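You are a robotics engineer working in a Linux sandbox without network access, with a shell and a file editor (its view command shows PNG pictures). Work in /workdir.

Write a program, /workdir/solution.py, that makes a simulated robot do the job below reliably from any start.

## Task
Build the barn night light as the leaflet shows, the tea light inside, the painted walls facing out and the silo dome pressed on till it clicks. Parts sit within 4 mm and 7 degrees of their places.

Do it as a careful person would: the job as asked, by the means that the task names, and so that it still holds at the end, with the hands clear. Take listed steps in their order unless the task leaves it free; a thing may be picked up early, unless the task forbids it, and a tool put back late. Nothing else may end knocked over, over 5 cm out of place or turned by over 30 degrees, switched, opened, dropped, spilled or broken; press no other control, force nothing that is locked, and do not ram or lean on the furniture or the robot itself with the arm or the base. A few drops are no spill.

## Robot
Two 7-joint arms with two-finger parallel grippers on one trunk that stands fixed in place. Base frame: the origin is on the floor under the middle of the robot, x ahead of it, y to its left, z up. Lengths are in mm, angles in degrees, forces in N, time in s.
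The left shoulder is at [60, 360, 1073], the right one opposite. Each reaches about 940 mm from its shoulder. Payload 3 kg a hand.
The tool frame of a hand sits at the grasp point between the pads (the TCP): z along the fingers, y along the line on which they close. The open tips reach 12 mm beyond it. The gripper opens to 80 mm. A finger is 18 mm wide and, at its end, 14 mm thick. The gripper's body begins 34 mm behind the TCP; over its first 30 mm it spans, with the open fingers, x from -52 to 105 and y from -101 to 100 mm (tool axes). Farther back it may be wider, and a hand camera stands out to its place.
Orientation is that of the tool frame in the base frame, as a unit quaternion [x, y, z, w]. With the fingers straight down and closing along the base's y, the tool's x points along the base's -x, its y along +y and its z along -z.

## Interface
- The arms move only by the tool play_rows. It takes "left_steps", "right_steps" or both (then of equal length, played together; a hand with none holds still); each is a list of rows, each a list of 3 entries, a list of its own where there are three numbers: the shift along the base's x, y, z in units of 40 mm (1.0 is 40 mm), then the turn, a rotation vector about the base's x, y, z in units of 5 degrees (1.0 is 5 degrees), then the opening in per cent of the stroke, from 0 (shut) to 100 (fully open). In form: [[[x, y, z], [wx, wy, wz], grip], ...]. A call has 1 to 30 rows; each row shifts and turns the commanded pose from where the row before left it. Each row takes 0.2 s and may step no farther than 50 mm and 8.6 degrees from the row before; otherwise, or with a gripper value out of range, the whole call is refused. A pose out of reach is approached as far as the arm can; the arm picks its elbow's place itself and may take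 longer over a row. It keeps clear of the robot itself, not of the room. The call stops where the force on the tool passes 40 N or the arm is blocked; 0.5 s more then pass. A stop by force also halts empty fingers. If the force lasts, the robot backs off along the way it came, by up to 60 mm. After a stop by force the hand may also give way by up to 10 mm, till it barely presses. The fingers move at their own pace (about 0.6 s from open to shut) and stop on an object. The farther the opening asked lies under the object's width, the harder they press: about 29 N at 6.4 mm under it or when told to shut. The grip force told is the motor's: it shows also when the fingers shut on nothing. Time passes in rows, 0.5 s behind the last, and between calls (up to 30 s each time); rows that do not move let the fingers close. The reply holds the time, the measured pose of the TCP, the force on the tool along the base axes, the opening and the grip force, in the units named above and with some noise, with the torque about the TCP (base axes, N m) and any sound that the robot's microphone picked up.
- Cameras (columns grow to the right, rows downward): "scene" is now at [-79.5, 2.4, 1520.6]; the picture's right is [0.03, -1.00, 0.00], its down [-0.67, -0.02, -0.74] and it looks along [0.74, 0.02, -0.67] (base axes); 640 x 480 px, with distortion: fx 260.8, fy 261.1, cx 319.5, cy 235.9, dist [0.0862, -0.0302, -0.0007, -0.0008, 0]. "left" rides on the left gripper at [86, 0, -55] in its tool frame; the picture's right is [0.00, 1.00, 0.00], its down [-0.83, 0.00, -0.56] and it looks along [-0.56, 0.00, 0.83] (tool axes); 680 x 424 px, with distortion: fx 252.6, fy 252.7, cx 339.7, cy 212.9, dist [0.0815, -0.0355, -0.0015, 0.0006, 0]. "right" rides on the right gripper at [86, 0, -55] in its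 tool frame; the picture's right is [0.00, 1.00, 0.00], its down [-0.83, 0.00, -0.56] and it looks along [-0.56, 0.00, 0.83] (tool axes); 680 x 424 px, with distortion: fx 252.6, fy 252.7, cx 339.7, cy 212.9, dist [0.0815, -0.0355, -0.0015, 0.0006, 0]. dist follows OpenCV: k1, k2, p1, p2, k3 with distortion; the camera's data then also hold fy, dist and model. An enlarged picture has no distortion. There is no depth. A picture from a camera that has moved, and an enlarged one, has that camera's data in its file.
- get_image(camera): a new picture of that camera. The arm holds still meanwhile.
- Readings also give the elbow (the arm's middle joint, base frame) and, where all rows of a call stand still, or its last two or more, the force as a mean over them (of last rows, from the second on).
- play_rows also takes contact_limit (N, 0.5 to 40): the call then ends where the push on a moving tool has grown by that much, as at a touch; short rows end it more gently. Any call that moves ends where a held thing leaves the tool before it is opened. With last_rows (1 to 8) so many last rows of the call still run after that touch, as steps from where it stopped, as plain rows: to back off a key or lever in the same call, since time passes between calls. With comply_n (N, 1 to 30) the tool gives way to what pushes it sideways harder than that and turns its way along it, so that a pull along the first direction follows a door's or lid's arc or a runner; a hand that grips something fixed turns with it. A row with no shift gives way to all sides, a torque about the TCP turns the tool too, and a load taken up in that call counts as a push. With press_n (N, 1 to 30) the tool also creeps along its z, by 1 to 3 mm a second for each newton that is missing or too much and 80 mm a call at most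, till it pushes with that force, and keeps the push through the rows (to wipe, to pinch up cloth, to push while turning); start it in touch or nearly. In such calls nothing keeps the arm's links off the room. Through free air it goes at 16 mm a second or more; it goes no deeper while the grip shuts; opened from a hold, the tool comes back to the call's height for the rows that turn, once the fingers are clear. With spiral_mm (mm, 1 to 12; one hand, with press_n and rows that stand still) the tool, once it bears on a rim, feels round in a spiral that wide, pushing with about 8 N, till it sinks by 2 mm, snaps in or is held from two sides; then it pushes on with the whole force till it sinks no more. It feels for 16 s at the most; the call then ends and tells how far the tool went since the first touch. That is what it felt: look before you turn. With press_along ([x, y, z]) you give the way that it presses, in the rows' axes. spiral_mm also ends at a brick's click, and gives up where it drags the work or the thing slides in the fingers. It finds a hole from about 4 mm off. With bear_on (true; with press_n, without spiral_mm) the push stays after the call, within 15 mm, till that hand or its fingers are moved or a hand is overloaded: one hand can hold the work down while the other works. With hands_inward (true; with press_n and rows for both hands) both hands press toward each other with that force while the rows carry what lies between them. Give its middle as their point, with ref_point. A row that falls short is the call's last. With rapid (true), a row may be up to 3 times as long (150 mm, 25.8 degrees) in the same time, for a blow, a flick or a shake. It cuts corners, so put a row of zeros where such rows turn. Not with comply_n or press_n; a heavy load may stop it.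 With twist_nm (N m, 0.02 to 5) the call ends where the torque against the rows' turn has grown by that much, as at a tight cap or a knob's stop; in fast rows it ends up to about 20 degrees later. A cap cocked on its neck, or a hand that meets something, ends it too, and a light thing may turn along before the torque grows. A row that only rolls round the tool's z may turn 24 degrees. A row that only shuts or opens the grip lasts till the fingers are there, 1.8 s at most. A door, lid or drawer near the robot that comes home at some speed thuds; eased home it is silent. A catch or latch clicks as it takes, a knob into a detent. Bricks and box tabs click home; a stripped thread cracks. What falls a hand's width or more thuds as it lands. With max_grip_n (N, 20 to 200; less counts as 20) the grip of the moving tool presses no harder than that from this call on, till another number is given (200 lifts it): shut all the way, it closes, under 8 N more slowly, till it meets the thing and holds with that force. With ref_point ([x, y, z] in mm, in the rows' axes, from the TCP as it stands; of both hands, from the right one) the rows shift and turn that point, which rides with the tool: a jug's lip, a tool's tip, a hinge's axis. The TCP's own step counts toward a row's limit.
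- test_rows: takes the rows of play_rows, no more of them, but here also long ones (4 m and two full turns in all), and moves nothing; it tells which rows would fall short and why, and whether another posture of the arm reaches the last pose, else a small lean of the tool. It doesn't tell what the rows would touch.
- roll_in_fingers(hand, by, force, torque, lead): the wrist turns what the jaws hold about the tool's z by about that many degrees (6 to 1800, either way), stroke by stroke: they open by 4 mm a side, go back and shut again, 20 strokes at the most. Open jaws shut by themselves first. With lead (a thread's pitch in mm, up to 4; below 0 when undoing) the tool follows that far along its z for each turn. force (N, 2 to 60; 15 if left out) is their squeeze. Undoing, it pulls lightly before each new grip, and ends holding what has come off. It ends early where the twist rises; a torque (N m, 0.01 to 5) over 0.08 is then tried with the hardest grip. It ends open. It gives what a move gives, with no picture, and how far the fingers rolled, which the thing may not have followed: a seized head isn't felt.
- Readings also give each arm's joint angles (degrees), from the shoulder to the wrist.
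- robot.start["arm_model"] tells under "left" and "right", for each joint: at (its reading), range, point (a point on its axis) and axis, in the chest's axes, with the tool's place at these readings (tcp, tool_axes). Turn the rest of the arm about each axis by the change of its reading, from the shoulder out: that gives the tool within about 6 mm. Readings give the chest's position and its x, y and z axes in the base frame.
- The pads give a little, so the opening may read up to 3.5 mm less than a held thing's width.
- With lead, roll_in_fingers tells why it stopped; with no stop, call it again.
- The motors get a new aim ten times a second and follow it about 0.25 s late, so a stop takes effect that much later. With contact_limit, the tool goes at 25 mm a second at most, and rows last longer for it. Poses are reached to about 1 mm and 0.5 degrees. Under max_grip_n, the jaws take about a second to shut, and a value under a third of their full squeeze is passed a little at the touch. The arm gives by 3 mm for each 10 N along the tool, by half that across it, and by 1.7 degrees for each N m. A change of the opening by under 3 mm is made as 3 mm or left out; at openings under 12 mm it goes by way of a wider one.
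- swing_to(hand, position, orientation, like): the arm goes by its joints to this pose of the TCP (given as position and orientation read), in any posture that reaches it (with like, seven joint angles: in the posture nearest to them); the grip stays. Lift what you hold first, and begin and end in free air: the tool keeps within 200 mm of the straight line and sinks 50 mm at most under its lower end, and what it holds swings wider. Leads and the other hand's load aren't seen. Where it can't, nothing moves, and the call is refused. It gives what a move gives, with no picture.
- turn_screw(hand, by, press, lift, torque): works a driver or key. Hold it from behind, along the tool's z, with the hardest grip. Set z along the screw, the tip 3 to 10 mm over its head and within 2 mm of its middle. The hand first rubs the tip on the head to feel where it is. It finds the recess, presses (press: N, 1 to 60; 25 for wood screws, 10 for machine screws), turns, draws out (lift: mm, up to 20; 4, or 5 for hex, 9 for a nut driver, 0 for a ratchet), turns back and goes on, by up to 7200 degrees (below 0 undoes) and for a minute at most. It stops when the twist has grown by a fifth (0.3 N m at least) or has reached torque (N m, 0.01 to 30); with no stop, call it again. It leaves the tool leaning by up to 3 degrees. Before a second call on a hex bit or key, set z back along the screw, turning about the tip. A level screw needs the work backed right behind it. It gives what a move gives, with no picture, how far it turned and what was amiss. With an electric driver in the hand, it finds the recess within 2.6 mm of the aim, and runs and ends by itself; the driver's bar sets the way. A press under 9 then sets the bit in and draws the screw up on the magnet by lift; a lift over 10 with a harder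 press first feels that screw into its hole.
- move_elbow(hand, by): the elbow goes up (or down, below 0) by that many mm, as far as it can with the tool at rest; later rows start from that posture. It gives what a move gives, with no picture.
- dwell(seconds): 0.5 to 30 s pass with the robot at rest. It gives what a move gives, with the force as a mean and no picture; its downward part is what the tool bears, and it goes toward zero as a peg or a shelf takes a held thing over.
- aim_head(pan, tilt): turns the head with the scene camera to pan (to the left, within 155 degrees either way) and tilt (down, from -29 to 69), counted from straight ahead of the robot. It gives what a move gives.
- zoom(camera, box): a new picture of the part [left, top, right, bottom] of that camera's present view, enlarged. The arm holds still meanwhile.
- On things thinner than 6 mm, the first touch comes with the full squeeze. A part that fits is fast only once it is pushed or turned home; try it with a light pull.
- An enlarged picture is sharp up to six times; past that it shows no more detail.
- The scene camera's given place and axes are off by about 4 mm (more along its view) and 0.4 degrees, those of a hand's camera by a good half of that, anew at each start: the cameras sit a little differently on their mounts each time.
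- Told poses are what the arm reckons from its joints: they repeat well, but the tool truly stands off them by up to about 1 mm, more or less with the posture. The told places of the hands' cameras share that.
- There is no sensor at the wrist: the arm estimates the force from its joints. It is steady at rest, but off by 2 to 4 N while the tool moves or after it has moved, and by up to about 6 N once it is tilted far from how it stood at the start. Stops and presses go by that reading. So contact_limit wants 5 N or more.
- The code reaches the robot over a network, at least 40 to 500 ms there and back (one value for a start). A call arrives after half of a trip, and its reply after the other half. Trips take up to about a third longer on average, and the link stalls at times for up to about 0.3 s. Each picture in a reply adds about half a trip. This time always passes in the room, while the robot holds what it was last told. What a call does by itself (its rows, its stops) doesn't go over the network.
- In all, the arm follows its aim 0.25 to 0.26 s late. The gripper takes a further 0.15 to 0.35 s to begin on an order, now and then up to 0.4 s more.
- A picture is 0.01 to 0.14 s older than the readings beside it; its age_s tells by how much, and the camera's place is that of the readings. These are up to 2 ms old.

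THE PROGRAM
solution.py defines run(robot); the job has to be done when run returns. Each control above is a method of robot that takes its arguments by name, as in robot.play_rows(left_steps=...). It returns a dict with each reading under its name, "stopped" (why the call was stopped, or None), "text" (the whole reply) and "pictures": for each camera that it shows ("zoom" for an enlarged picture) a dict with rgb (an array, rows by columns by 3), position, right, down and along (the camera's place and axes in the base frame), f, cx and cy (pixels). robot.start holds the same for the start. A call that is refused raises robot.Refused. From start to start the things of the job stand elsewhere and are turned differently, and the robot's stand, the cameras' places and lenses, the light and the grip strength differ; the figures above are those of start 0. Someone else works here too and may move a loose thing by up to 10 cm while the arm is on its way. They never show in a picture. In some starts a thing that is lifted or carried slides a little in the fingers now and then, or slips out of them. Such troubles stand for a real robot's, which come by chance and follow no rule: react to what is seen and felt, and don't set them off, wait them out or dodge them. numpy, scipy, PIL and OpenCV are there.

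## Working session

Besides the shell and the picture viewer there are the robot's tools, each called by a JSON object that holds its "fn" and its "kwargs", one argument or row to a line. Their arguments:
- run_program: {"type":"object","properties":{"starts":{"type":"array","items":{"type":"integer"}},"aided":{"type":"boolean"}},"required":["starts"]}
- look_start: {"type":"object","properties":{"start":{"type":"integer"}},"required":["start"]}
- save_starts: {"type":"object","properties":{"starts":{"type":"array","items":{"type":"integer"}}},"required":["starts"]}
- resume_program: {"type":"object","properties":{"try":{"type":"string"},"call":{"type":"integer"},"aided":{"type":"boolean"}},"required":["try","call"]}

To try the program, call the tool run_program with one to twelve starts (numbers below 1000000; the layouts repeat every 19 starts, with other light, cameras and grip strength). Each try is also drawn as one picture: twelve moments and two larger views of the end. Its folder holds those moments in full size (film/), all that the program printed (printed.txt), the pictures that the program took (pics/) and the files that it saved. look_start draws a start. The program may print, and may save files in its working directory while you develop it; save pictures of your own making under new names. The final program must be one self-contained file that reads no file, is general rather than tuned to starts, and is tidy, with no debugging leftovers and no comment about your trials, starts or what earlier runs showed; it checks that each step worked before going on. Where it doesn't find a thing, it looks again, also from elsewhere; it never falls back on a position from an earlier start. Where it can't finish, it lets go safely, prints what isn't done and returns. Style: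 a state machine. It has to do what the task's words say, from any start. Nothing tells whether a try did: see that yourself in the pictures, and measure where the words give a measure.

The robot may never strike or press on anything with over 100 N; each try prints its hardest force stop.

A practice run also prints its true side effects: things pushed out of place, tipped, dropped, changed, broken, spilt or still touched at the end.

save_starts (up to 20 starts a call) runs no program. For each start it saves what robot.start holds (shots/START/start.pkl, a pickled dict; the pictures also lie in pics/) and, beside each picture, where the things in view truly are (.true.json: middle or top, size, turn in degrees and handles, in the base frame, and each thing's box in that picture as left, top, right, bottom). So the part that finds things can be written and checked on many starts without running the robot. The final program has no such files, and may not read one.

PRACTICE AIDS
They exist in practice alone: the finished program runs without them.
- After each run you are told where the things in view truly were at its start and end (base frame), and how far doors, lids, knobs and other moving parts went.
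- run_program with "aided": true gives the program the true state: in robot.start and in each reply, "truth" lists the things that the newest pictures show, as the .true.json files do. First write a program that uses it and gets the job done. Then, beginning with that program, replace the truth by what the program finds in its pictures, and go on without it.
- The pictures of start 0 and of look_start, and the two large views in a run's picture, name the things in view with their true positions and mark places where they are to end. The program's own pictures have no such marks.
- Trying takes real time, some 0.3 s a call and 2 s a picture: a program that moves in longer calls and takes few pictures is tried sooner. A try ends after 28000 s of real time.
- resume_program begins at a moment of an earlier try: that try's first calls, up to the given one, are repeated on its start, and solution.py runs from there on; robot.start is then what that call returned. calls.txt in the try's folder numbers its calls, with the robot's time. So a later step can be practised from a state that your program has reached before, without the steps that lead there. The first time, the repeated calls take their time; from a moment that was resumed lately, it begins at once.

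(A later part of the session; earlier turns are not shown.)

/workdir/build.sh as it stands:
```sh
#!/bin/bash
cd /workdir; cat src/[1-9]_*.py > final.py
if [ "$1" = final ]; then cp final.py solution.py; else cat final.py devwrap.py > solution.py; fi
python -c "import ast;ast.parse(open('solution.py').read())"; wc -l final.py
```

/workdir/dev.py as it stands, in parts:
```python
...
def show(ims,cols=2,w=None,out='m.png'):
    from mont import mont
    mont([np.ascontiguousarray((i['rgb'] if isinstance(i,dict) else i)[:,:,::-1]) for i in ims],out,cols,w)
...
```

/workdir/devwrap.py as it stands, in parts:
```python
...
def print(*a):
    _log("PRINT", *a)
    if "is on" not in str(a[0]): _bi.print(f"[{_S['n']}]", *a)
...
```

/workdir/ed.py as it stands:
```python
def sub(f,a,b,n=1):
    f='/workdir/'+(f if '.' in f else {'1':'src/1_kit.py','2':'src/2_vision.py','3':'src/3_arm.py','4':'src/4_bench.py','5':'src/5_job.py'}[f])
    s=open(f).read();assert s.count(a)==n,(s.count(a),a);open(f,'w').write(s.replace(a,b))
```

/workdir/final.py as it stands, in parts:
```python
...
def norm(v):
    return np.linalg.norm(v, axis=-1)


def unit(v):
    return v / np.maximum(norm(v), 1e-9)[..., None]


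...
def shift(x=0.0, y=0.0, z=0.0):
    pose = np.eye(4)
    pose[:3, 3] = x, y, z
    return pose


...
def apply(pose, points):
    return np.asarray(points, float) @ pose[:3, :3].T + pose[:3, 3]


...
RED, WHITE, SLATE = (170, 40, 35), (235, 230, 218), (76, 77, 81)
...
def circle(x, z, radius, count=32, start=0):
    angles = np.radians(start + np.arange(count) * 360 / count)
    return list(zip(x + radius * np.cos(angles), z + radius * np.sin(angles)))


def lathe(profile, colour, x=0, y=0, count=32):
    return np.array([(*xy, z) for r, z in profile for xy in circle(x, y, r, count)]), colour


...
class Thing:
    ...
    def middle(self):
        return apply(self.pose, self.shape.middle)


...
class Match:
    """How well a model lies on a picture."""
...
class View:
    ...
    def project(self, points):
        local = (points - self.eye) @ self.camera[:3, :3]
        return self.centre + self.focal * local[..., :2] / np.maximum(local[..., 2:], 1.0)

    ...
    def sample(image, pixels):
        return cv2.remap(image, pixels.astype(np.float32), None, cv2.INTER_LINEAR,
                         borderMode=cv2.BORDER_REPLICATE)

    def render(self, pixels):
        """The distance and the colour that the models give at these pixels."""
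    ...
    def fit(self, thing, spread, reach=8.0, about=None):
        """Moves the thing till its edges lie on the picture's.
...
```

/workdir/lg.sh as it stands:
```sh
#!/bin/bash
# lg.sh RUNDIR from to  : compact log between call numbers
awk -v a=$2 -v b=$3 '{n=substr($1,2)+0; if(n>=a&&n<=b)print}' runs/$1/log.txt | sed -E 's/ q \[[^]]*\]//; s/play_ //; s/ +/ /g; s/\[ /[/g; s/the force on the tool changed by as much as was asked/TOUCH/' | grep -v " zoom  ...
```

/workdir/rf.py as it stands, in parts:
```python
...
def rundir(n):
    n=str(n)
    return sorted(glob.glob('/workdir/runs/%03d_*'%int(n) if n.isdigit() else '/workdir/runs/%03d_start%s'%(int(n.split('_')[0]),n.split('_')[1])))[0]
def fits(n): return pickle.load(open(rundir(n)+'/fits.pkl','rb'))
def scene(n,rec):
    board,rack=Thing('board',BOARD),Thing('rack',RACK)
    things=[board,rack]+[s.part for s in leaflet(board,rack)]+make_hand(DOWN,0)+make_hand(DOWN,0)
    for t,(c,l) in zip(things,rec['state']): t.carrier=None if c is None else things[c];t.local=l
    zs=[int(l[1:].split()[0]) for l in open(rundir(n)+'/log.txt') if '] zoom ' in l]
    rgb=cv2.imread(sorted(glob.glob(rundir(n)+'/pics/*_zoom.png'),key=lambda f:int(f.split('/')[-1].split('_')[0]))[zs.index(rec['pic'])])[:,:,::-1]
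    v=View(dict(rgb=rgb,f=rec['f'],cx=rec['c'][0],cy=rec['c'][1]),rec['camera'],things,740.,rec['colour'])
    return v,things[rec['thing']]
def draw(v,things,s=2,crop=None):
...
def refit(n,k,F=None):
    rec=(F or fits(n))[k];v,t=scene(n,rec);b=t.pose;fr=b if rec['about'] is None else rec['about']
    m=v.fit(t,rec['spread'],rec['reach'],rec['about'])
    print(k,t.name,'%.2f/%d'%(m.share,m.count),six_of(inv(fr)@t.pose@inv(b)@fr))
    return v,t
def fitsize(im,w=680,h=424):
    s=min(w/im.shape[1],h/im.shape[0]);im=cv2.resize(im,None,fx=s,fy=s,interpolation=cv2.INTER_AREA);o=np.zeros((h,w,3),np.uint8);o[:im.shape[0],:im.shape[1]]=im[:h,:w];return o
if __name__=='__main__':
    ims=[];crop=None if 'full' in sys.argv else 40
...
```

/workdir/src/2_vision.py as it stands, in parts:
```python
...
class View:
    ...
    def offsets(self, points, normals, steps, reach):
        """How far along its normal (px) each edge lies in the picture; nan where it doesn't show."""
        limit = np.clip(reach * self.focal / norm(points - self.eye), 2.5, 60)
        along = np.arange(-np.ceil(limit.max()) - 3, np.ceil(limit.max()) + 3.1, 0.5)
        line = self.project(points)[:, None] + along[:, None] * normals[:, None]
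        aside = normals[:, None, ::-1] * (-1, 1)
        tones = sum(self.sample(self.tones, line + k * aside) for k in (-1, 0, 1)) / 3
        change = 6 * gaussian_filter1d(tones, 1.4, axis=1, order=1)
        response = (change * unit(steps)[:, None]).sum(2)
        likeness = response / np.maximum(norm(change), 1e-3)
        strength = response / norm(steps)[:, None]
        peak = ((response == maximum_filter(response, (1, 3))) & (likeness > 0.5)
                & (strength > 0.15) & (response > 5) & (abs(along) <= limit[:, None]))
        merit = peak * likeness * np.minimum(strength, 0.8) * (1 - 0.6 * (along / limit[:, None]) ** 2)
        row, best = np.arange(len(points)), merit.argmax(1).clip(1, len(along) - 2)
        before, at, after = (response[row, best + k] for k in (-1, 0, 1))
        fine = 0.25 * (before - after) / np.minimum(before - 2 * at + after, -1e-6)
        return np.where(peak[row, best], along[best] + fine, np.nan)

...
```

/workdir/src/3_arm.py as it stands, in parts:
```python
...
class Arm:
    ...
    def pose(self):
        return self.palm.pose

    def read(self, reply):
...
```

```bash
cd /workdir && mkdir -p keep && for d in runs/015* runs/017*; do mkdir -p keep/$(basename $d)/pics; cp $d/log.txt $d/fits.pkl keep/$(basename $d)/; cp $d/pics/*_zoom.png keep/$(basename $d)/pics/; done; du -sh keep; df -h /workdir | tail -1; sed -i "s#/workdir/runs/#/workdir/keep/#g" rf.py; cat > keep.sh <<'EOF'
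#!/bin/bash
cd /workdir; for d in runs/$1_*; do k=keep/$(basename $d); mkdir -p $k/pics; cp $d/log.txt $d/fits.pkl $k/; ln -f $d/pics/*_zoom.png $k/pics/ 2>/dev/null || cp $d/pics/*_zoom.png $k/pics/; done
EOF
chmod +x keep.sh; python rf.py 17_19 72 74 76 80; grep -E "fit|TOUCH|click|force on" runs/017_start4/log.txt | awk '{n=substr($1,2)+0; if(n>165)print}' | grep -v " board " | sed -E 's/ q \[[^]]*\]//; s/@ \[[^]]*\]//; s/ +/ /g; s/\[ /[/g' | cut -c1-150
```

```text
84M	keep
/dev/vda        252G  1.9G   80G   3% /
72 tea light 0.72/185 [ 1.72  0.57  1.1   0.    0.   -0.  ]
74 tea light 0.45/158 [ 0.66  0.22  0.5   0.01 -0.1  -0.  ]
76 tea light 0.37/161 [ 0.    0.    0.04  0.04 -0.02 -0.01]
80 tea light 0.38/162 [ 0.01  0.03  0.02  0.04 -0.07 -0.01]
[167 357] fit#110 rack 0.68/349 [0.13 0.25 0.08 0. 0. -0.3 ] -96.6 
[176 374] fit#112 right wall 0.71/197 [0.37 -0.15 0.26 0. 0.22 -0.06] 5.4 true-err [-0.23 -0.99 -0.2 ] 0.4 tilt 2
[178 377] fit#114 right wall 0.68/190 [0.11 0.03 -0.03 0.02 0.04 -0.02] 5.5 true-err [0.25 -0.81 -0.46] 0.5 tilt 3
[186 400] fit#116 right wall 0.88/404 [-0.43 -0.73 1.53 0.21 -0.5 -0.52] 4.8 true-err [-1.89 -1.02 2.11] -0.2 tilt 0
[193 421] fit#118 right wall 0.92/457 [0.34 -0.19 0.62 -0.01 0.52 0.28] 5.6 true-err [-0.33 -0.27 1.42] 0.6 tilt 0
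[199 437] fit#119 roof 0.72/381 [-0.51 1.15 0.34 0. 0. -0.28] -82.3 true-err [-0.81 -0.41 0.34] -0.3 tilt 0
[208 454] fit#121 roof 0.85/573 [0.1 0.12 -0.13 0.02 0.33 0.1 ] -84.6 true-err [-1.72 -0.43 0.35] -0.6 tilt 0
[210 457] fit#123 roof 0.82/592 [0.07 0.03 -0.02 0.03 0.03 0.01] -85.1 true-err [-1.53 -0.6 0.17] -0.1 tilt 0
[215 470] fit#125 roof 0.95/352 [-0.25 -0.53 0.9 -0.02 0.33 -0.26] -85.0 true-err [-1.02 -0.05 0.12] -0.0 tilt 0
[218 478] fit#126 cupola 0.83/145 [0.03 -0.43 0.08 0. 0. 0.13] -89.9 true-err [-0.95 -0.54 0.09] 0.1 tilt 0
[227 495] fit#128 roof 0.80/343 [-0.08 0.2 -0.45 -0.1 0.06 0.05] -85.1 true-err [-0.63 -0.45 -0.92] -0.1 tilt 0
[227 495] fit#129 cupola 0.85/118 [-0.1 0.08 -0.14 0.02 0.13 -0.02] -84.8 true-err [-0.53 -0.82 -0.07] 0.2 tilt 0
[229 498] fit#131 roof 0.83/318 [-0.06 0.1 0. -0.12 0.22 0.04] -85.1 true-err [-0.38 -0.44 -0.65] -0.1 tilt 0
[229 498] fit#132 cupola 0.80/120 [-0.08 0.01 -0.04 0.02 0.2 -0.02] -85.2 true-err [-0.62 -0.62 0.15] -0.2 tilt 0
[235 511] fit#134 roof 0.81/287 [0.12 0.06 0.02 0.02 -0.2 0.04] -84.9 true-err [-0.7 -0.34 -0.3 ] 0.1 tilt 0
[235 511] fit#135 cupola 0.91/218 [-0.09 0.17 -0.27 -0.05 -0.46 -0.17] -85.0 true-err [-0.35 -0.42 -0.56] -0.0 tilt 0
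[240 524] fit#136 rack 0.81/325 [0.41 -0.08 0.29 0. 0. 0.29] -96.3 
[248 539] fit#138 cupola 0.97/130 [0.27 -0.29 -0.03 0.07 0.36 -0.07] -85.1 true-err [-0.29 -0.86 -0.64] -0.1 tilt 0
[248 539] fit#139 heart 0.57/63 [-0.12 -0.06 -0.12 -0.01 0.04 -0.01] -85.4 true-err [-0.25 -0.51 0.52] -0.4 tilt 0
[250 542] fit#141 cupola 0.93/118 [0.07 -0.01 0.06 0. 0.15 0.1 ] -85.0 true-err [-0.17 -1.21 -0.47] 0.0 tilt 0
[250 542] fit#142 heart 0.58/67 [0.01 -0.01 -0.04 -0.02 0.1 -0. ] -85.0 true-err [-0.62 -0.84 -0.09] -0.0 tilt 0
[255 554] fit#144 cupola 0.85/179 [-0.14 0. 0.16 -0.08 0.19 -0.17] -85.2 true-err [0. -0.96 -0.05] -0.2 tilt 0
[255 554] fit#145 heart 0.80/88 [-0.08 -0.09 0.36 0. -0.01 -0.18] -85.3 true-err [0.04 -0.16 0.4 ] -0.3 tilt 0
[260 566] fit#146 lower white ring 0.00/195 [0. -0. 0. 0. 0. 0.] 15.0 
[265 573] fit#148 rack 0.91/569 [-0.35 1.13 -0. 0. 0. -0.11] -96.4 
[265 573] fit#149 dome 1.00/90 [0.05 -0.05 0. 0. 0. 0. ] -90.0 
[265 573] fit#150 lower white ring 0.00/148 [0. -0. 0. 0. 0. 0.] 15.0 
[265 573] fit#151 red ring 1.00/147 [0.03 -0.01 0. 0. 0. 0. ] -90.0 
[265 573] fit#152 upper white ring 1.00/149 [-0.04 0.02 0. 0. 0. 0. ] -90.0 
[265 573] fit#153 lower white ring 1.00/148 [0.46 -0.05 0. 0. 0. 0. ] -90.0 true-err [0.27 -1.58 0.01] -5.0 tilt 0
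[265 573] fit#154 lower white ring 1.00/143 [0.59 0.97 0. 0. 0. 0. ] -90.0 
[265 573] fit#155 lower white ring 0.22/45 [20.1 -14.75 0. 0. 0. 0. ] -90.0 
[265 573] fit#156 lower white ring 0.22/157 [6.19 6.49 0. 0. 0. 0. ] -90.0 
[265 573] fit#157 lower white ring 0.00/0 [0. 0. 0. 0. 0. 0.] -90.0 
[265 573] fit#158 lower white ring 1.00/143 [-1.27 -2.09 0. 0. 0. 0. ] -90.0 
[268 583] fit#159 lower white ring 0.64/195 [-0.75 1.45 0.96 0. 0. 0. ] -45.0 true-err [-0.47 -0.13 0.97] 40.0 tilt 0
[278 600] fit#161 lower white ring 0.53/158 [0.24 -0.13 0.46 0.03 0.03 -0. ] -39.7 true-err [-0.61 -0.05 0.19] 40.3 tilt 0
[280 603] fit#163 lower white ring 0.54/157 [-0.04 -0.02 0.11 0.02 -0.01 0. ] -39.7 true-err [-0.69 -0.18 0.67] 40.3 tilt 0
[287 620] fit#165 lower white ring 0.60/159 [0.17 -0.18 0.2 0.26 -0.18 0. ] -84.6 true-err [-1.27 0.07 0.53] -4.6 tilt 0
[292 631] fit#166 red ring 1.00/140 [-0.82 2.31 0.39 0. 0. 0. ] 15.0 
[301 649] fit#168 red ring 0.88/145 [0.06 0.1 0.43 0.01 -0.18 0. ] -54.5 
[303 652] fit#170 red ring 0.94/144 [-0.02 0. 0.07 0.02 -0.19 0.01] -55.0 
[310 669] fit#172 red ring 0.84/119 [-0.05 0.44 -0.34 -0.13 -0.18 0. ] -84.7 
[313 675] fit#173 upper white ring 0.67/193 [-1.11 1.4 1. 0. 0. 0. ] 15.0 
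[322 692] fit#175 upper white ring 0.56/156 [0.48 0.11 0.44 -0. 0.19 0. ] 50.5 
[324 694] fit#177 upper white ring 0.58/158 [0.09 0.01 -0.04 -0.01 0.04 0. ] 50.5 
[331 713] fit#179 upper white ring 0.66/161 [0.24 -0.1 1.45 1.6 1.47 -0. ] -84.7 
[335 721] fit#180 dome 1.00/84 [-1.67 1.83 1.23 0. 0. 0. ] 0.0 
[344 739] fit#182 dome 0.82/72 [-0.08 0.06 0.31 0.01 0.1 -0. ] 50.0 
[346 742] fit#184 dome 0.85/75 [-0.19 0.05 0.04 0. 0.08 0. ] 50.0 
[349 750] fit#186 dome 0.89/73 [-0.12 -0. 0.08 0.01 0.09 -0. ] 50.0 
[351 752] fit#188 dome 0.76/66 [-0.11 0.02 0.03 0.01 0.09 -0. ] 50.5 
[357 765] fit#190 dome 0.97/75 [-0.05 -0.11 1.79 -0.79 -0.69 0. ] -84.7 
[364 783] fit#192 dome 0.98/60 [-0.1 0.2 1.44 0.16 -0.48 0. ] -84.9 
[370 797] fit#193 rack 0.76/373 [0.07 -1.2 0.26 0. 0. 0.12] -96.3 
[379 814] fit#195 left sunflower 0.77/115 [0.03 -0.08 -0.05 0.02 -0.06 -0. ] -84.6 true-err [-0.3 0.08 0.69] 0.4 tilt 0
[381 817] fit#197 left sunflower 0.79/115 [0.09 0.01 -0.03 0.01 0.01 -0. ] -84.5 true-err [-0.08 -0.22 0.41] 0.5 tilt 0
[387 830] fit#199 left sunflower 0.78/157 [-0.05 -0.03 0.27 0.02 -0.41 0.09] -84.6 true-err [0.04 -0.78 0.86] 0.4 tilt 0
[390 835] fit#200 rack 0.73/407 [-0.32 -0.25 0.07 0. 0. -0.14] -96.4 
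[399 854] fit#202 right sunflower 0.82/91 [0.23 -0.1 0.17 0.01 0.1 -0. ] -84.5 true-err [-0.01 -0.81 -0.02] 0.5 tilt 0
[401 857] fit#204 right sunflower 0.82/87 [0.11 0.01 0.08 -0.01 0.04 -0. ] -84.5 true-err [-0.43 -0.08 0.14] 0.5 tilt 0
[407 870] fit#206 right sunflower 0.87/163 [0.09 -0.12 0.57 0.1 -0.32 0.07] -84.6 true-err [-0. -0.01 1.59] 0.4 tilt 0
[410 876] fit#207 rack 0.72/524 [0.16 0.38 0.21 0. 0. -0. ] -96.4 
[419 894] fit#209 right pine 0.81/54 [-0.02 -0.08 0.07 0.01 -0.03 -0. ] -84.8 true-err [0.36 -0.12 0.12] 0.2 tilt 0
[421 897] fit#211 right pine 0.83/53 [-0.01 -0.01 0.09 0. -0.03 0. ] -84.9 true-err [-0.01 -0.25 0.03] 0.1 tilt 0
[427 910] fit#213 right pine 0.93/110 [0.02 -0.22 -0.73 -0.18 -0.15 -0.74] -85.5 true-err [-0.22 -0.81 0. ] -0.5 tilt 0
[430 917] fit#214 rack 0.69/418 [0.03 -0.19 0.21 0. 0. 0.17] -96.2 
[439 935] fit#216 left pine 0.81/70 [-0.04 -0.11 0.07 0.02 -0.09 -0.01] -84.8 true-err [-0.54 0.14 0.91] 0.2 tilt 0
[441 938] fit#218 left pine 0.88/65 [0.06 -0. 0.04 -0.01 0.11 0. ] -84.8 true-err [-0.5 0.31 0.82] 0.2 tilt 0
[447 950] fit#220 left pine 0.84/110 [0.09 -0.04 -0.54 -0.04 0.52 0.47] -84.2 true-err [0.38 -0.99 -0.34] 0.8 tilt 0
[450 956] fit#221 rack 0.74/517 [-0.04 0.05 -0.39 0. 0. -0.12] -96.4 
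[459 975] fit#223 right fence 0.42/279 [-0.16 -0.12 -0.6 -0.06 -0.1 0.06] -84.7 true-err [-0.18 -0.6 -0.39] 0.3 tilt 0
[461 978] fit#225 right fence 0.41/288 [0.11 0.01 -0.11 -0.02 0.06 0.02] -84.8 true-err [-0.52 -0.71 0.2 ] 0.2 tilt 0
[467 992] fit#227 right fence 0.72/267 [0.27 0.05 0.1 0.38 -0.04 0.19] -84.3 true-err [-0.71 -0.01 0.33] -0.3 tilt 0
[470 999] fit#228 rack 0.74/428 [0.22 -0.19 -0.04 0. 0. 0.14] -96.2 
[479 1018] fit#230 left fence 0.46/280 [-0.14 -0.02 -0.35 0.1 -0.08 -0.09] -84.6 true-err [0.15 -0.32 0.57] -0.6 tilt 0
[481 1021] fit#232 left fence 0.45/287 [0.03 0.02 -0.01 0.06 0.04 -0.06] -84.5 true-err [-0.18 -0.03 -0.21] -0.5 tilt 0
[487 1034] fit#234 left fence 0.66/241 [0.25 -0.15 0.5 0.42 0. 0.37] -84.3 true-err [0.04 0.21 0.11] -0.3 tilt 0
```

View /workdir/m.png

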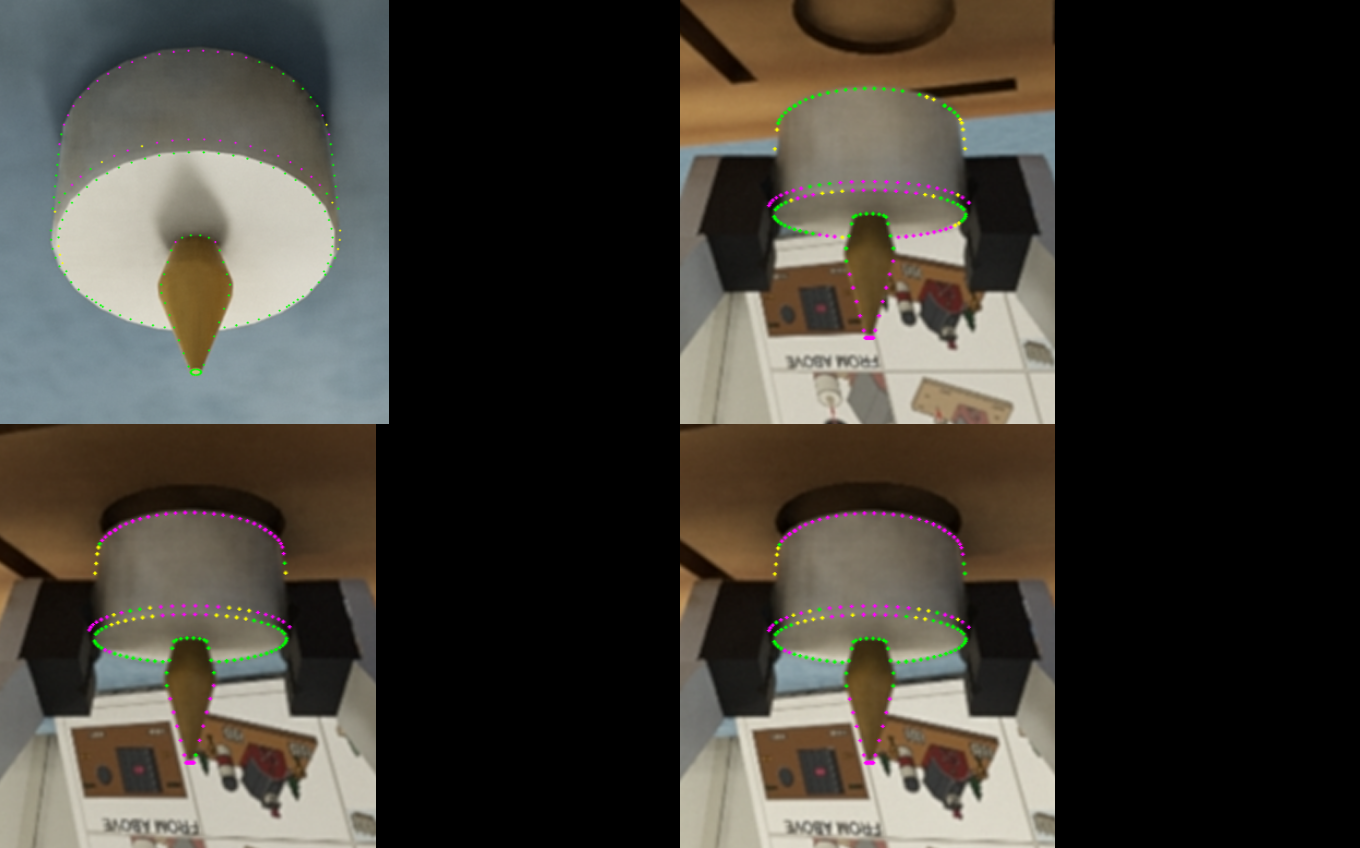

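```bash
cd /workdir && cat > t7.py <<'EOF'
from rf import *
ims=[]
F=fits('17_4')
for k in (159,161,179,180,184,192,116,126):
    v,t=refit('17_4',k,F);ims.append(fitsize(draw(v,[t],3,25),400,400))
def rectb(v,T,ur,vr,s=8,z=0):
    P=np.stack(np.meshgrid(np.arange(*ur,1/s),np.arange(vr[1],vr[0],-1/s),z),-1)[:,:,0]
    return v.sample(v.rgb,v.project(apply(T,P))).astype(np.uint8)
for n,k in(('17_19',73),('17_7',101),('17_19',54),('17_19',59)):
    v,t=refit(n,k);im=rectb(v,t.pose,(-60,-10),(-3,47));
    for a in range(0,360,10): cv2.circle(im,(int(200+18.6*8*np.cos(np.radians(a))+.5),int(200+18.6*8*np.sin(np.radians(a))+.5)),1,(0,255,0),-1)
    ims.append(im)
show(ims,4)
EOF
python t7.py; ./lg.sh 017_start4 344 364 220 | grep -v fit
```

```text
159 lower white ring 0.64/195 [-0.75  1.45  0.96  0.    0.    0.  ]
161 lower white ring 0.53/158 [ 0.24 -0.13  0.46  0.03  0.03 -0.  ]
179 upper white ring 0.66/161 [ 0.24 -0.1   1.45  1.6   1.47 -0.  ]
180 dome 1.00/84 [-1.67  1.83  1.23  0.    0.    0.  ]
184 dome 0.85/75 [-0.19  0.05  0.04  0.    0.08  0.  ]
192 dome 0.98/60 [-0.1   0.2   1.44  0.16 -0.48  0.  ]
116 right wall 0.88/404 [-0.43 -0.73  1.53  0.21 -0.5  -0.52]
126 cupola 0.83/145 [ 0.03 -0.43  0.08  0.    0.    0.13]
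73 board 0.97/730 [ 1.01  0.01 -0.12  0.    0.   -0.06]
101 board 0.99/664 [-0.31  1.15  0.96  0.    0.    0.07]
54 board 0.97/573 [-5.48 -1.75  3.24 -0.15 -0.01  0.25]
59 board 0.93/519 [ 1.96  1.74 -0.23  0.22 -0.12  0.04]
[345 742] r 10 [0.3 -0.4 -22.3] 9.0 -> [712.7, 37.0, 882.8] F [1.6, 0.0, 2.4] o 47.5 
[347 747] r 23 [-0.3 -0.1 -16.2] 30.0 -> [712.5, 37.6, 869.9] F [0.3, -0.7, 7.6] o 47.5 
[348 750] r 8 [0. 0. 22.7] -> [712.1, 37.1, 889.4] F [0.9, -0.2, -2.4] o 47.5 
[348 750] == insert dome
[350 752] r 7 [0.2 0.1 -6.8] 9.0 -> [712.1, 37.3, 883.1] F [0.6, -0.3, 2.0] o 47.5 
[352 758] r 23 [0. 0. -16.2] 30.0 -> [712.6, 37.5, 869.8] F [-0.6, -1.6, 7.1] o 47.5 
[352 758] == release dome
[353 759] r 2 [0 0 0] -> [712.5, 37.4, 869.8] F [0.6, -0.6, 1.5] o 58.4 
[354 762] r 9 [-0.1 -0.1 60. ] -> [711.9, 37.5, 926.7] F [-0.3, -0.8, -1.3] o 58.4 
[354 762] == check dome
[355 763] r 5 [0. 0. 43.7] -> [712.4, 36.9, 970.4] F [-0.7, -0.5, -0.4] o 58.4 
[356 765] r 6 [-22.9 -12.7 7.9] -> [689.5, 24.2, 978.2] F [0.5, 0.5, 1.1] o 58.4 
[357 765] == press dome
[358 769] r 13 [23.6 13.3 -7.6] -> [713.1, 37.7, 970.5] F [0.0, -1.5, 0.7] o 0.0 
[359 770] r 6 [-0.1 0. -55.6] -> [712.9, 37.9, 914.9] F [0.6, -1.6, 3.2] o 0.0 
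[360 776] r 25 [0. 0. -23.8] 30.0 -> [713.5, 38.2, 894.3] F [-1.2, -0.8, 7.7] o 0.0 
[361 778] r 8 [0. 0. 60.] -> [713.0, 37.3, 950.6] F [0.1, -0.5, 0.5] o 0.0 
[361 778] == check dome
[362 780] r 4 [0. 0. 20.] -> [713.0, 37.9, 971.3] F [-1.4, -0.7, -0.2] o 0.0 
[363 783] r 11 [14.5 -18.2 7.7] -> [727.8, 19.7, 978.6] F [0.2, -0.5, -0.5] o 0.0 
[364 783] PRINT The dome is on.
[364 783] == choose dome
[364 783] == pick left sunflower
[364 783] plan left [-0.37 0. 45.48 0. -6. 0. ] 0 0
```

View /workdir/m.png

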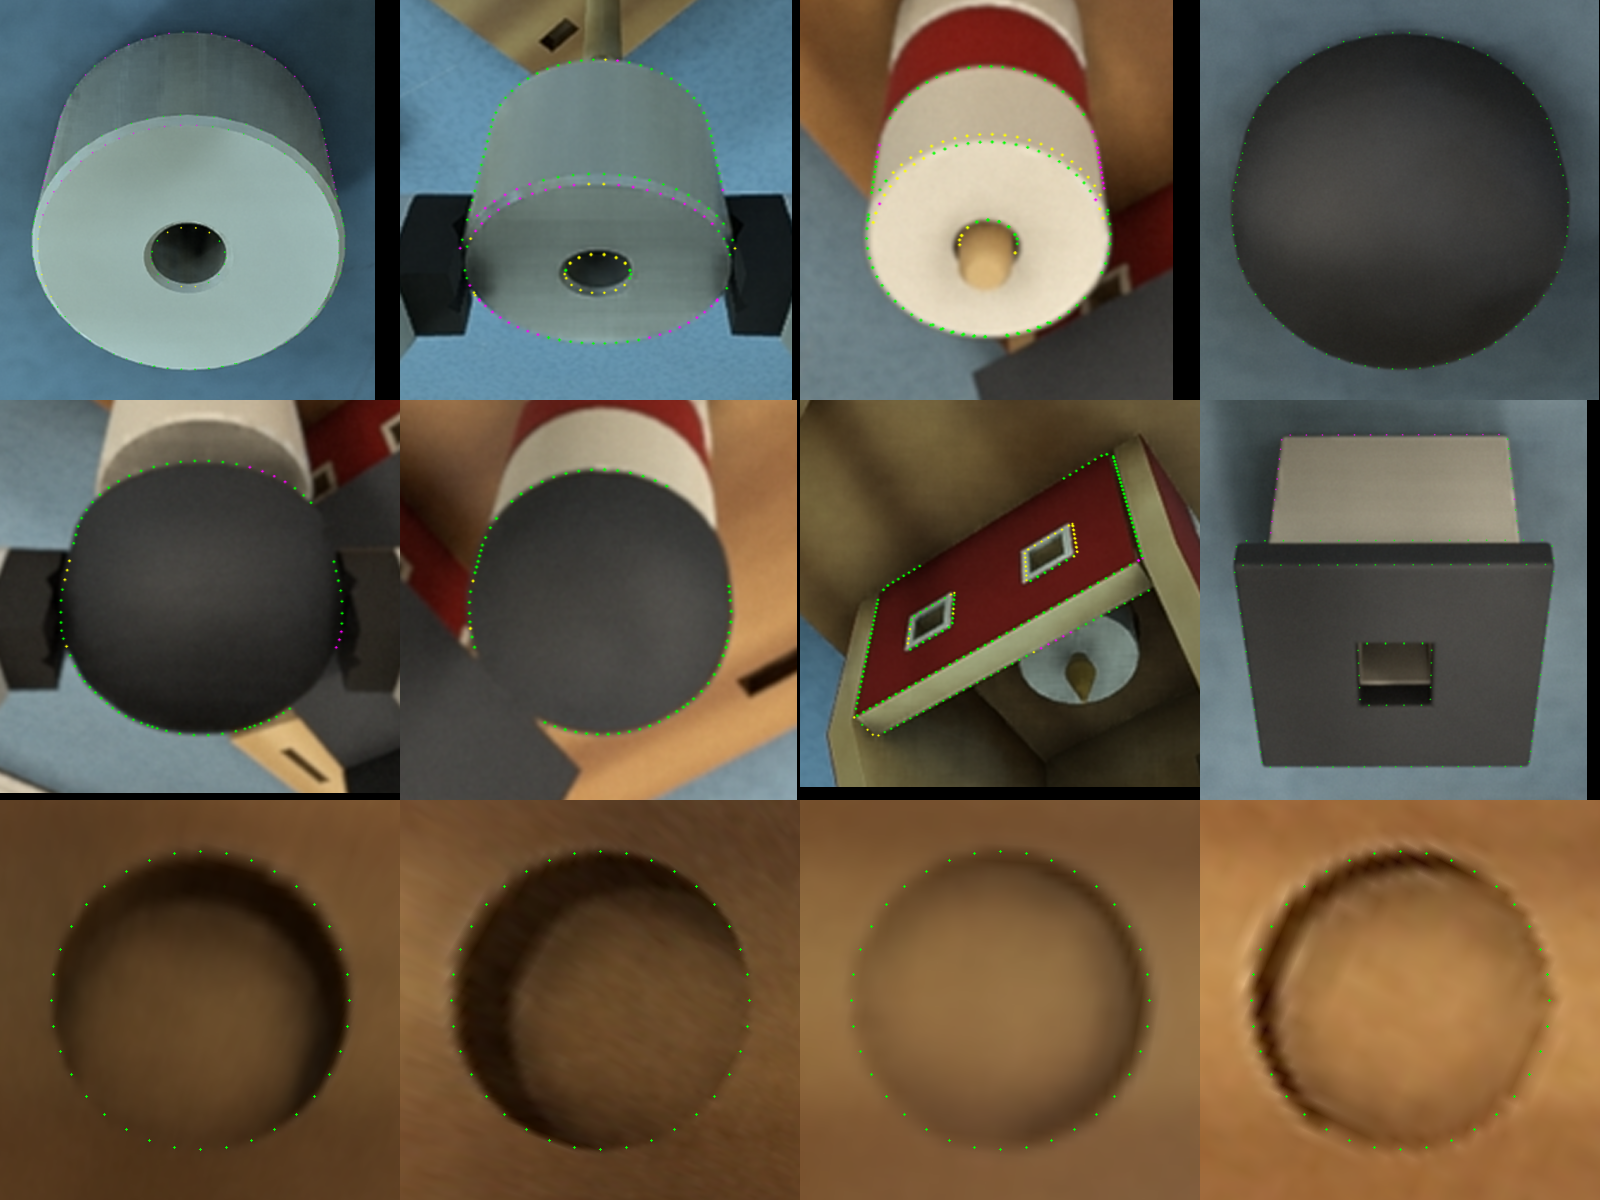

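```bash
cd /workdir && cat > ev.py <<'EOF'
# evaluate matching on recorded fits: positives vs displaced negatives
import rf,sys,collections,multiprocessing as mp
from rf import *
cv2.setNumThreads(1)
def records(runs):
    out=[]
    for n in runs:
        F=fits(n);log=[l for l in open(rundir(n)+'/log.txt') if ' fit#' in l]
        for k,(r,l) in enumerate(zip(F,log)):
            sh=float(l.split('/')[0].split()[-1])
            if r['spread'][0]==10 and r['spread'][2]==0 and sh<.8: continue
            if sh<.24: continue
            out.append((n,k,r))
    return out
def kind(v,t,r): return 'scene' if v.eye[2]>1400 else 'table' if t.carrier is None else 'hand' if t.carrier.shape is rf.PALM else 'seat'
def one(a):
    n,k,r=a;v,t=scene(n,r);p0=t.pose
    m=v.fit(t,r['spread'],r['reach'],r['about']);err=np.full(3,np.nan)
    for q in r['truth'] or []:
        d=t.middle()-q['centre']
        if norm(d)<6 and t.name.split()[-1] in q['name']: err=d
    ang=np.random.RandomState(k).uniform(0,6.3);D=shift(*(30+r['reach'])*np.array([np.cos(ang),np.sin(ang)]))
    t.pose=D@p0;neg=v.fit(t,r['spread'],r['reach'],None if r['about'] is None else D@r['about'])
    if norm(t.pose[:3,3]-p0[:3,3])<10: neg=Match()
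    nm=t.name.split()[-1] if 'ring' not in t.name else t.name.split()[-2]
    return (nm,kind(v,t,r)),m.share,m.count,neg.share*(neg.count>=12),err,f'{n}#{k}'
def report(R,only=None):
    with mp.Pool(2) as P: res=P.map(one,R,8)
    G=collections.defaultdict(list)
    for x in res: G[x[0]].append(x)
    for g in sorted(G):
        L=G[g];s=np.array([x[1] for x in L]);ng=np.array([x[3] for x in L]);e=np.array([x[4] for x in L]);e=e[np.isfinite(e[:,0])]
        if only and not only(g,s,ng): continue
        print('%-9s %-5s n%-3d pos %.2f/%.2f %-10s neg %.2f %-10s'%(*g,len(L),np.median(s),s.min(),L[s.argmin()][5],ng.max(),L[ng.argmax()][5]),'xy %.1f z %.1f'%(np.sqrt((e[:,:2]**2).sum(1).mean()),e[:,2].mean()) if len(e) else '')
    print('mean pos %.3f neg %.3f'%(np.mean([np.mean([x[1] for x in L]) for L in G.values()]),np.mean([x[3] for x in res])))
if __name__=='__main__':
    R=records(sys.argv[1:]);R=[a for i,a in enumerate(R) if a[2]['thing']>1 or i%4==0]
    report(R,lambda g,s,ng:s.min()<.8 or ng.max()>.35)
EOF
export OMP_NUM_THREADS=1 OPENBLAS_NUM_THREADS=1; time python ev.py 15_19 17_4 17_7 17_10
```

```text
board     scene n12  pos 0.97/0.88 17_7#0     neg 0.46 17_4#5     xy 4.3 z -0.8
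board     table n31  pos 0.86/0.58 17_4#191   neg 0.41 15_19#86   xy 1.1 z -0.0
cupola    hand  n6   pos 0.79/0.64 17_4#90    neg 0.08 17_4#132   xy 0.8 z -0.1
cupola    scene n19  pos 0.86/0.42 17_7#67    neg 0.42 17_10#127  xy 3.5 z 0.0
cupola    table n9   pos 0.81/0.49 17_10#113  neg 0.29 17_10#131  xy 1.2 z -0.2
dome      hand  n4   pos 0.84/0.76 17_4#188   neg 0.00 17_4#182   
dome      scene n16  pos 1.00/0.43 17_7#66    neg 0.18 17_10#117  
fence     hand  n4   pos 0.44/0.41 17_4#225   neg 0.06 17_4#223   xy 0.6 z 0.0
fence     seat  n2   pos 0.69/0.66 17_4#234   neg 0.01 17_4#234   xy 0.5 z 0.2
gable     hand  n6   pos 0.37/0.29 15_19#87   neg 0.09 17_4#83    xy 0.7 z 0.5
gable     seat  n4   pos 0.78/0.72 17_4#100   neg 0.07 17_4#100   xy 0.5 z 0.4
heart     hand  n2   pos 0.58/0.57 17_4#139   neg 0.00 17_4#139   xy 0.8 z 0.2
heart     seat  n1   pos 0.80/0.80 17_4#145   neg 0.00 17_4#145   xy 0.2 z 0.4
light     hand  n16  pos 0.41/0.33 17_10#102  neg 0.18 17_10#108  xy 1.2 z 0.9
light     seat  n3   pos 0.72/0.68 17_10#110  neg 0.07 15_19#78   xy 1.0 z 2.0
light     table n4   pos 0.73/0.67 17_10#100  neg 0.10 17_10#100  xy 1.1 z 1.9
rack      table n4   pos 0.71/0.68 17_4#110   neg 0.27 17_4#207   
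red       scene n17  pos 1.00/1.00 15_19#36   neg 0.41 17_7#38    
roof      scene n25  pos 0.83/0.80 17_7#65    neg 0.44 17_4#14    xy 4.4 z -0.0
roof      seat  n4   pos 0.82/0.80 17_4#128   neg 0.19 17_4#125   xy 0.8 z -0.4
roof      table n1   pos 0.72/0.72 17_4#119   neg 0.03 17_4#119   xy 0.9 z 0.3
sunflower hand  n4   pos 0.80/0.77 17_4#195   neg 0.00 17_4#195   xy 0.5 z 0.3
sunflower seat  n2   pos 0.82/0.78 17_4#199   neg 0.05 17_4#199   xy 0.6 z 1.2
wall      hand  n14  pos 0.68/0.57 15_19#105  neg 0.11 17_4#105   xy 0.9 z -0.1
wall      seat  n4   pos 0.81/0.69 15_19#109  neg 0.15 17_4#118   xy 1.2 z 1.4
white     hand  n4   pos 0.55/0.53 17_4#161   neg 0.04 17_4#175   xy 0.7 z 0.4
white     seat  n2   pos 0.63/0.60 17_4#165   neg 0.06 17_4#165   xy 1.3 z 0.5
white     table n2   pos 0.65/0.64 17_4#159   neg 0.05 17_4#173   xy 0.5 z 1.0
mean pos 0.789 neg 0.083
real	0m17.518s
user	0m31.304s
sys	0m2.280s
```

```bash
cd /workdir && cp -r src src_v1 && python - <<'EOF'
from ed import sub
sub('2','''# Brightness and two hues; brightness counts less, since it goes with the light.
OPPONENT = np.array([[0.25, 0.25, 0.25], [0.7, 0.0, -0.7], [-0.4, 0.8, -0.4]], np.float32).T
''','''import os
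PB,PO,PT,PL,PM=eval(os.environ.get('PP','.12,15,12,.5,0'))
OPPONENT = np.array([[PB, PB, PB], [0.7, 0.0, -0.7], [-0.4, 0.8, -0.4]], np.float32).T


def tones_of(rgb):
    """Brightness and two hues, on a scale whose steps don't depend on the camera's gains.

    Brightness counts less, since it goes with the shadows.
    """
    return 100 * np.log(rgb + PO) @ OPPONENT


''')
sub('2','self.rgb @ OPPONENT','tones_of(self.rgb)')
sub('2','(self.render(beside.reshape(-1, 2))[1] @ OPPONENT)','tones_of(self.render(beside.reshape(-1, 2))[1])')
sub('2','norm(steps) > 16','norm(steps) > PT')
sub('2','''        strength = response / norm(steps)[:, None]
''','''        strength = response / norm(steps)[:, None]
        if PM: response = norm(change * (PM, 1, 1))
''')
sub('2','(likeness > 0.5)','(likeness > PL)')
sub('2','(response > 5)','(response > 3)')
sub('1','lathe([(17, 0), (18, 1), (18, 16), (17, 17)], WHITE)','lathe([(18, 0), (18, 17)], WHITE)')
EOF
./build.sh; export OMP_NUM_THREADS=1 OPENBLAS_NUM_THREADS=1; cat > ev2.py <<'EOF'
from ev import *
R=records(sys.argv[1:]);R=[a for i,a in enumerate(R) if a[2]['thing']>1 or i%4==0]
with mp.Pool(2) as P: res=P.map(one,R,8)
G=collections.defaultdict(list)
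for x in res: G[x[0]].append(x)
m=np.array([np.mean([x[1] for x in L]) for L in G.values()]);ng=np.array([x[3] for x in res]);e=np.array([x[4] for x in res if x[0][1]!='scene']);e=e[np.isfinite(e[:,0])]
print('pos %.3f low'%m.mean(),[(' '.join(list(G)[i]),round(float(m[i]),2)) for i in np.argsort(m)[:4]],'neg %.3f %.2f %.2f'%(ng.mean(),np.percentile(ng,97),ng.max()),'xy %.3f'%np.sqrt((e[:,:2]**2).sum(1).mean()))
EOF
for p in .25,15,16,.5,0 .18,15,14,.5,0 .12,15,10,.5,0 .08,15,8,.5,0 .12,30,10,.5,0 .12,15,10,.5,2 .12,15,10,.3,2 .12,15,18,.4,2 .18,15,14,.3,1; do echo -n "$p "; PP=$p python ev2.py 15_19 17_4 17_7 17_10; done
```

```text
1381 final.py
.25,15,16,.5,0 pos 0.812 low [('wall hand', 0.54), ('gable hand', 0.55), ('light hand', 0.59), ('fence hand', 0.61)] neg 0.100 0.31 0.49 xy 0.979
.18,15,14,.5,0 pos 0.812 low [('wall hand', 0.56), ('gable hand', 0.59), ('heart hand', 0.61), ('light hand', 0.62)] neg 0.096 0.31 0.49 xy 0.971
.12,15,10,.5,0 pos 0.817 low [('heart hand', 0.59), ('red scene', 0.63), ('light hand', 0.66), ('fence hand', 0.66)] neg 0.085 0.31 0.48 xy 0.954
.08,15,8,.5,0 pos 0.804 low [('heart hand', 0.51), ('red scene', 0.58), ('board scene', 0.64), ('light hand', 0.65)] neg 0.079 0.34 0.69 xy 0.951
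.12,30,10,.5,0 pos 0.824 low [('light hand', 0.6), ('heart hand', 0.63), ('gable hand', 0.66), ('red scene', 0.68)] neg 0.083 0.31 0.61 xy 0.951
.12,15,10,.5,2 pos 0.821 low [('sunflower seat', 0.54), ('red seat', 0.61), ('red scene', 0.64), ('fence hand', 0.65)] neg 0.079 0.31 0.47 xy 0.949
.12,15,10,.3,2 pos 0.845 low [('red seat', 0.63), ('sunflower seat', 0.65), ('heart hand', 0.66), ('red scene', 0.67)] neg 0.091 0.31 0.48 xy 0.942
.12,15,18,.4,2 pos 0.873 low [('sunflower seat', 0.61), ('red scene', 0.71), ('light hand', 0.74), ('roof table', 0.74)] neg 0.076 0.33 0.52 xy 0.952
.18,15,14,.3,1 pos 0.838 low [('gable hand', 0.59), ('heart hand', 0.64), ('fence hand', 0.65), ('sunflower seat', 0.66)] neg 0.094 0.32 0.49 xy 0.951
```

```bash
cd /workdir && python - <<'EOF'
from ed import sub
s=open('src/2_vision.py').read()
a=s.index('        tones = sum(self.sample(self.tones');b=s.index('        merit = peak')
s=s[:a]+'''        colours = sum(self.sample(self.rgb, line + k * aside) for k in (-1, 0, 1)) / 3
        response = norm(gaussian_filter1d(colours, PS, axis=1, order=1) @ OPPONENT * (PM, 1, 1))
        change = 6 * gaussian_filter1d(tones_of(colours), 2.0, axis=1, order=1)
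        likeness = (unit(change) * unit(steps)[:, None]).sum(2)
        strength = likeness * norm(change) / norm(steps)[:, None]
        peak = ((response == maximum_filter(response, (1, 3))) & (likeness > PL)
                & (strength > PR) & (response > 0.6) & (abs(along) <= limit[:, None]))
'''+s[b:]
s=s.replace("        self.tones = tones_of(self.rgb)\n","").replace("PB,PO,PT,PL,PM=eval(os.environ.get('PP','.12,15,12,.5,0'))","PB,PO,PT,PL,PM,PS,PR=eval(os.environ.get('PP','.12,15,12,.4,2,1.4,.15'))")
open('src/2_vision.py','w').write(s)
EOF
./build.sh; export OMP_NUM_THREADS=1 OPENBLAS_NUM_THREADS=1; for p in .12,15,12,.4,2,1.4,.15 .12,15,18,.4,2,1.4,.15 .12,15,12,.4,4,1.4,.15 .12,15,12,.4,2,2,.15 .12,15,12,.4,2,1.4,.1 .12,15,12,.4,2,1.4,.22 .12,5,12,.4,2,1.4,.15 .17,15,14,.4,2,1.4,.15 .08,15,9,.4,3,1.4,.15 .12,15,12,.2,2,1.4,.15 ; do echo -n "$p "; PP=$p python ev2.py 15_19 17_4 17_7 17_10; done
```

```text
1379 final.py
.12,15,12,.4,2,1.4,.15 pos 0.860 low [('light hand', 0.67), ('heart hand', 0.67), ('sunflower seat', 0.69), ('rack table', 0.72)] neg 0.073 0.31 0.46 xy 0.936
.12,15,18,.4,2,1.4,.15 pos 0.892 low [('gable hand', 0.73), ('light hand', 0.73), ('roof table', 0.74), ('sunflower seat', 0.77)] neg 0.071 0.34 0.98 xy 0.940
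.12,15,12,.4,4,1.4,.15 pos 0.855 low [('light hand', 0.67), ('heart hand', 0.67), ('sunflower seat', 0.67), ('rack table', 0.71)] neg 0.074 0.31 0.48 xy 0.937
.12,15,12,.4,2,2,.15 pos 0.849 low [('light hand', 0.65), ('heart hand', 0.68), ('sunflower seat', 0.69), ('rack table', 0.7)] neg 0.072 0.31 0.45 xy 0.938
.12,15,12,.4,2,1.4,.1 pos 0.864 low [('heart hand', 0.67), ('light hand', 0.68), ('sunflower seat', 0.69), ('rack table', 0.71)] neg 0.089 0.34 0.47 xy 0.935
.12,15,12,.4,2,1.4,.22 pos 0.849 low [('light hand', 0.63), ('heart hand', 0.67), ('gable hand', 0.67), ('sunflower seat', 0.68)] neg 0.065 0.32 0.46 xy 0.937
.12,5,12,.4,2,1.4,.15 pos 0.857 low [('sunflower seat', 0.58), ('heart hand', 0.67), ('light hand', 0.69), ('rack table', 0.71)] neg 0.077 0.32 0.46 xy 0.938
.17,15,14,.4,2,1.4,.15 pos 0.840 low [('gable hand', 0.53), ('wall hand', 0.6), ('fence hand', 0.63), ('heart hand', 0.65)] neg 0.080 0.30 0.48 xy 0.950
.08,15,9,.4,3,1.4,.15 pos 0.863 low [('light hand', 0.68), ('heart hand', 0.68), ('sunflower seat', 0.69), ('rack table', 0.7)] neg 0.073 0.35 0.98 xy 0.932
.12,15,12,.2,2,1.4,.15 pos 0.871 low [('heart hand', 0.67), ('light hand', 0.7), ('sunflower seat', 0.73), ('rack table', 0.73)] neg 0.078 0.33 0.47 xy 0.933
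```

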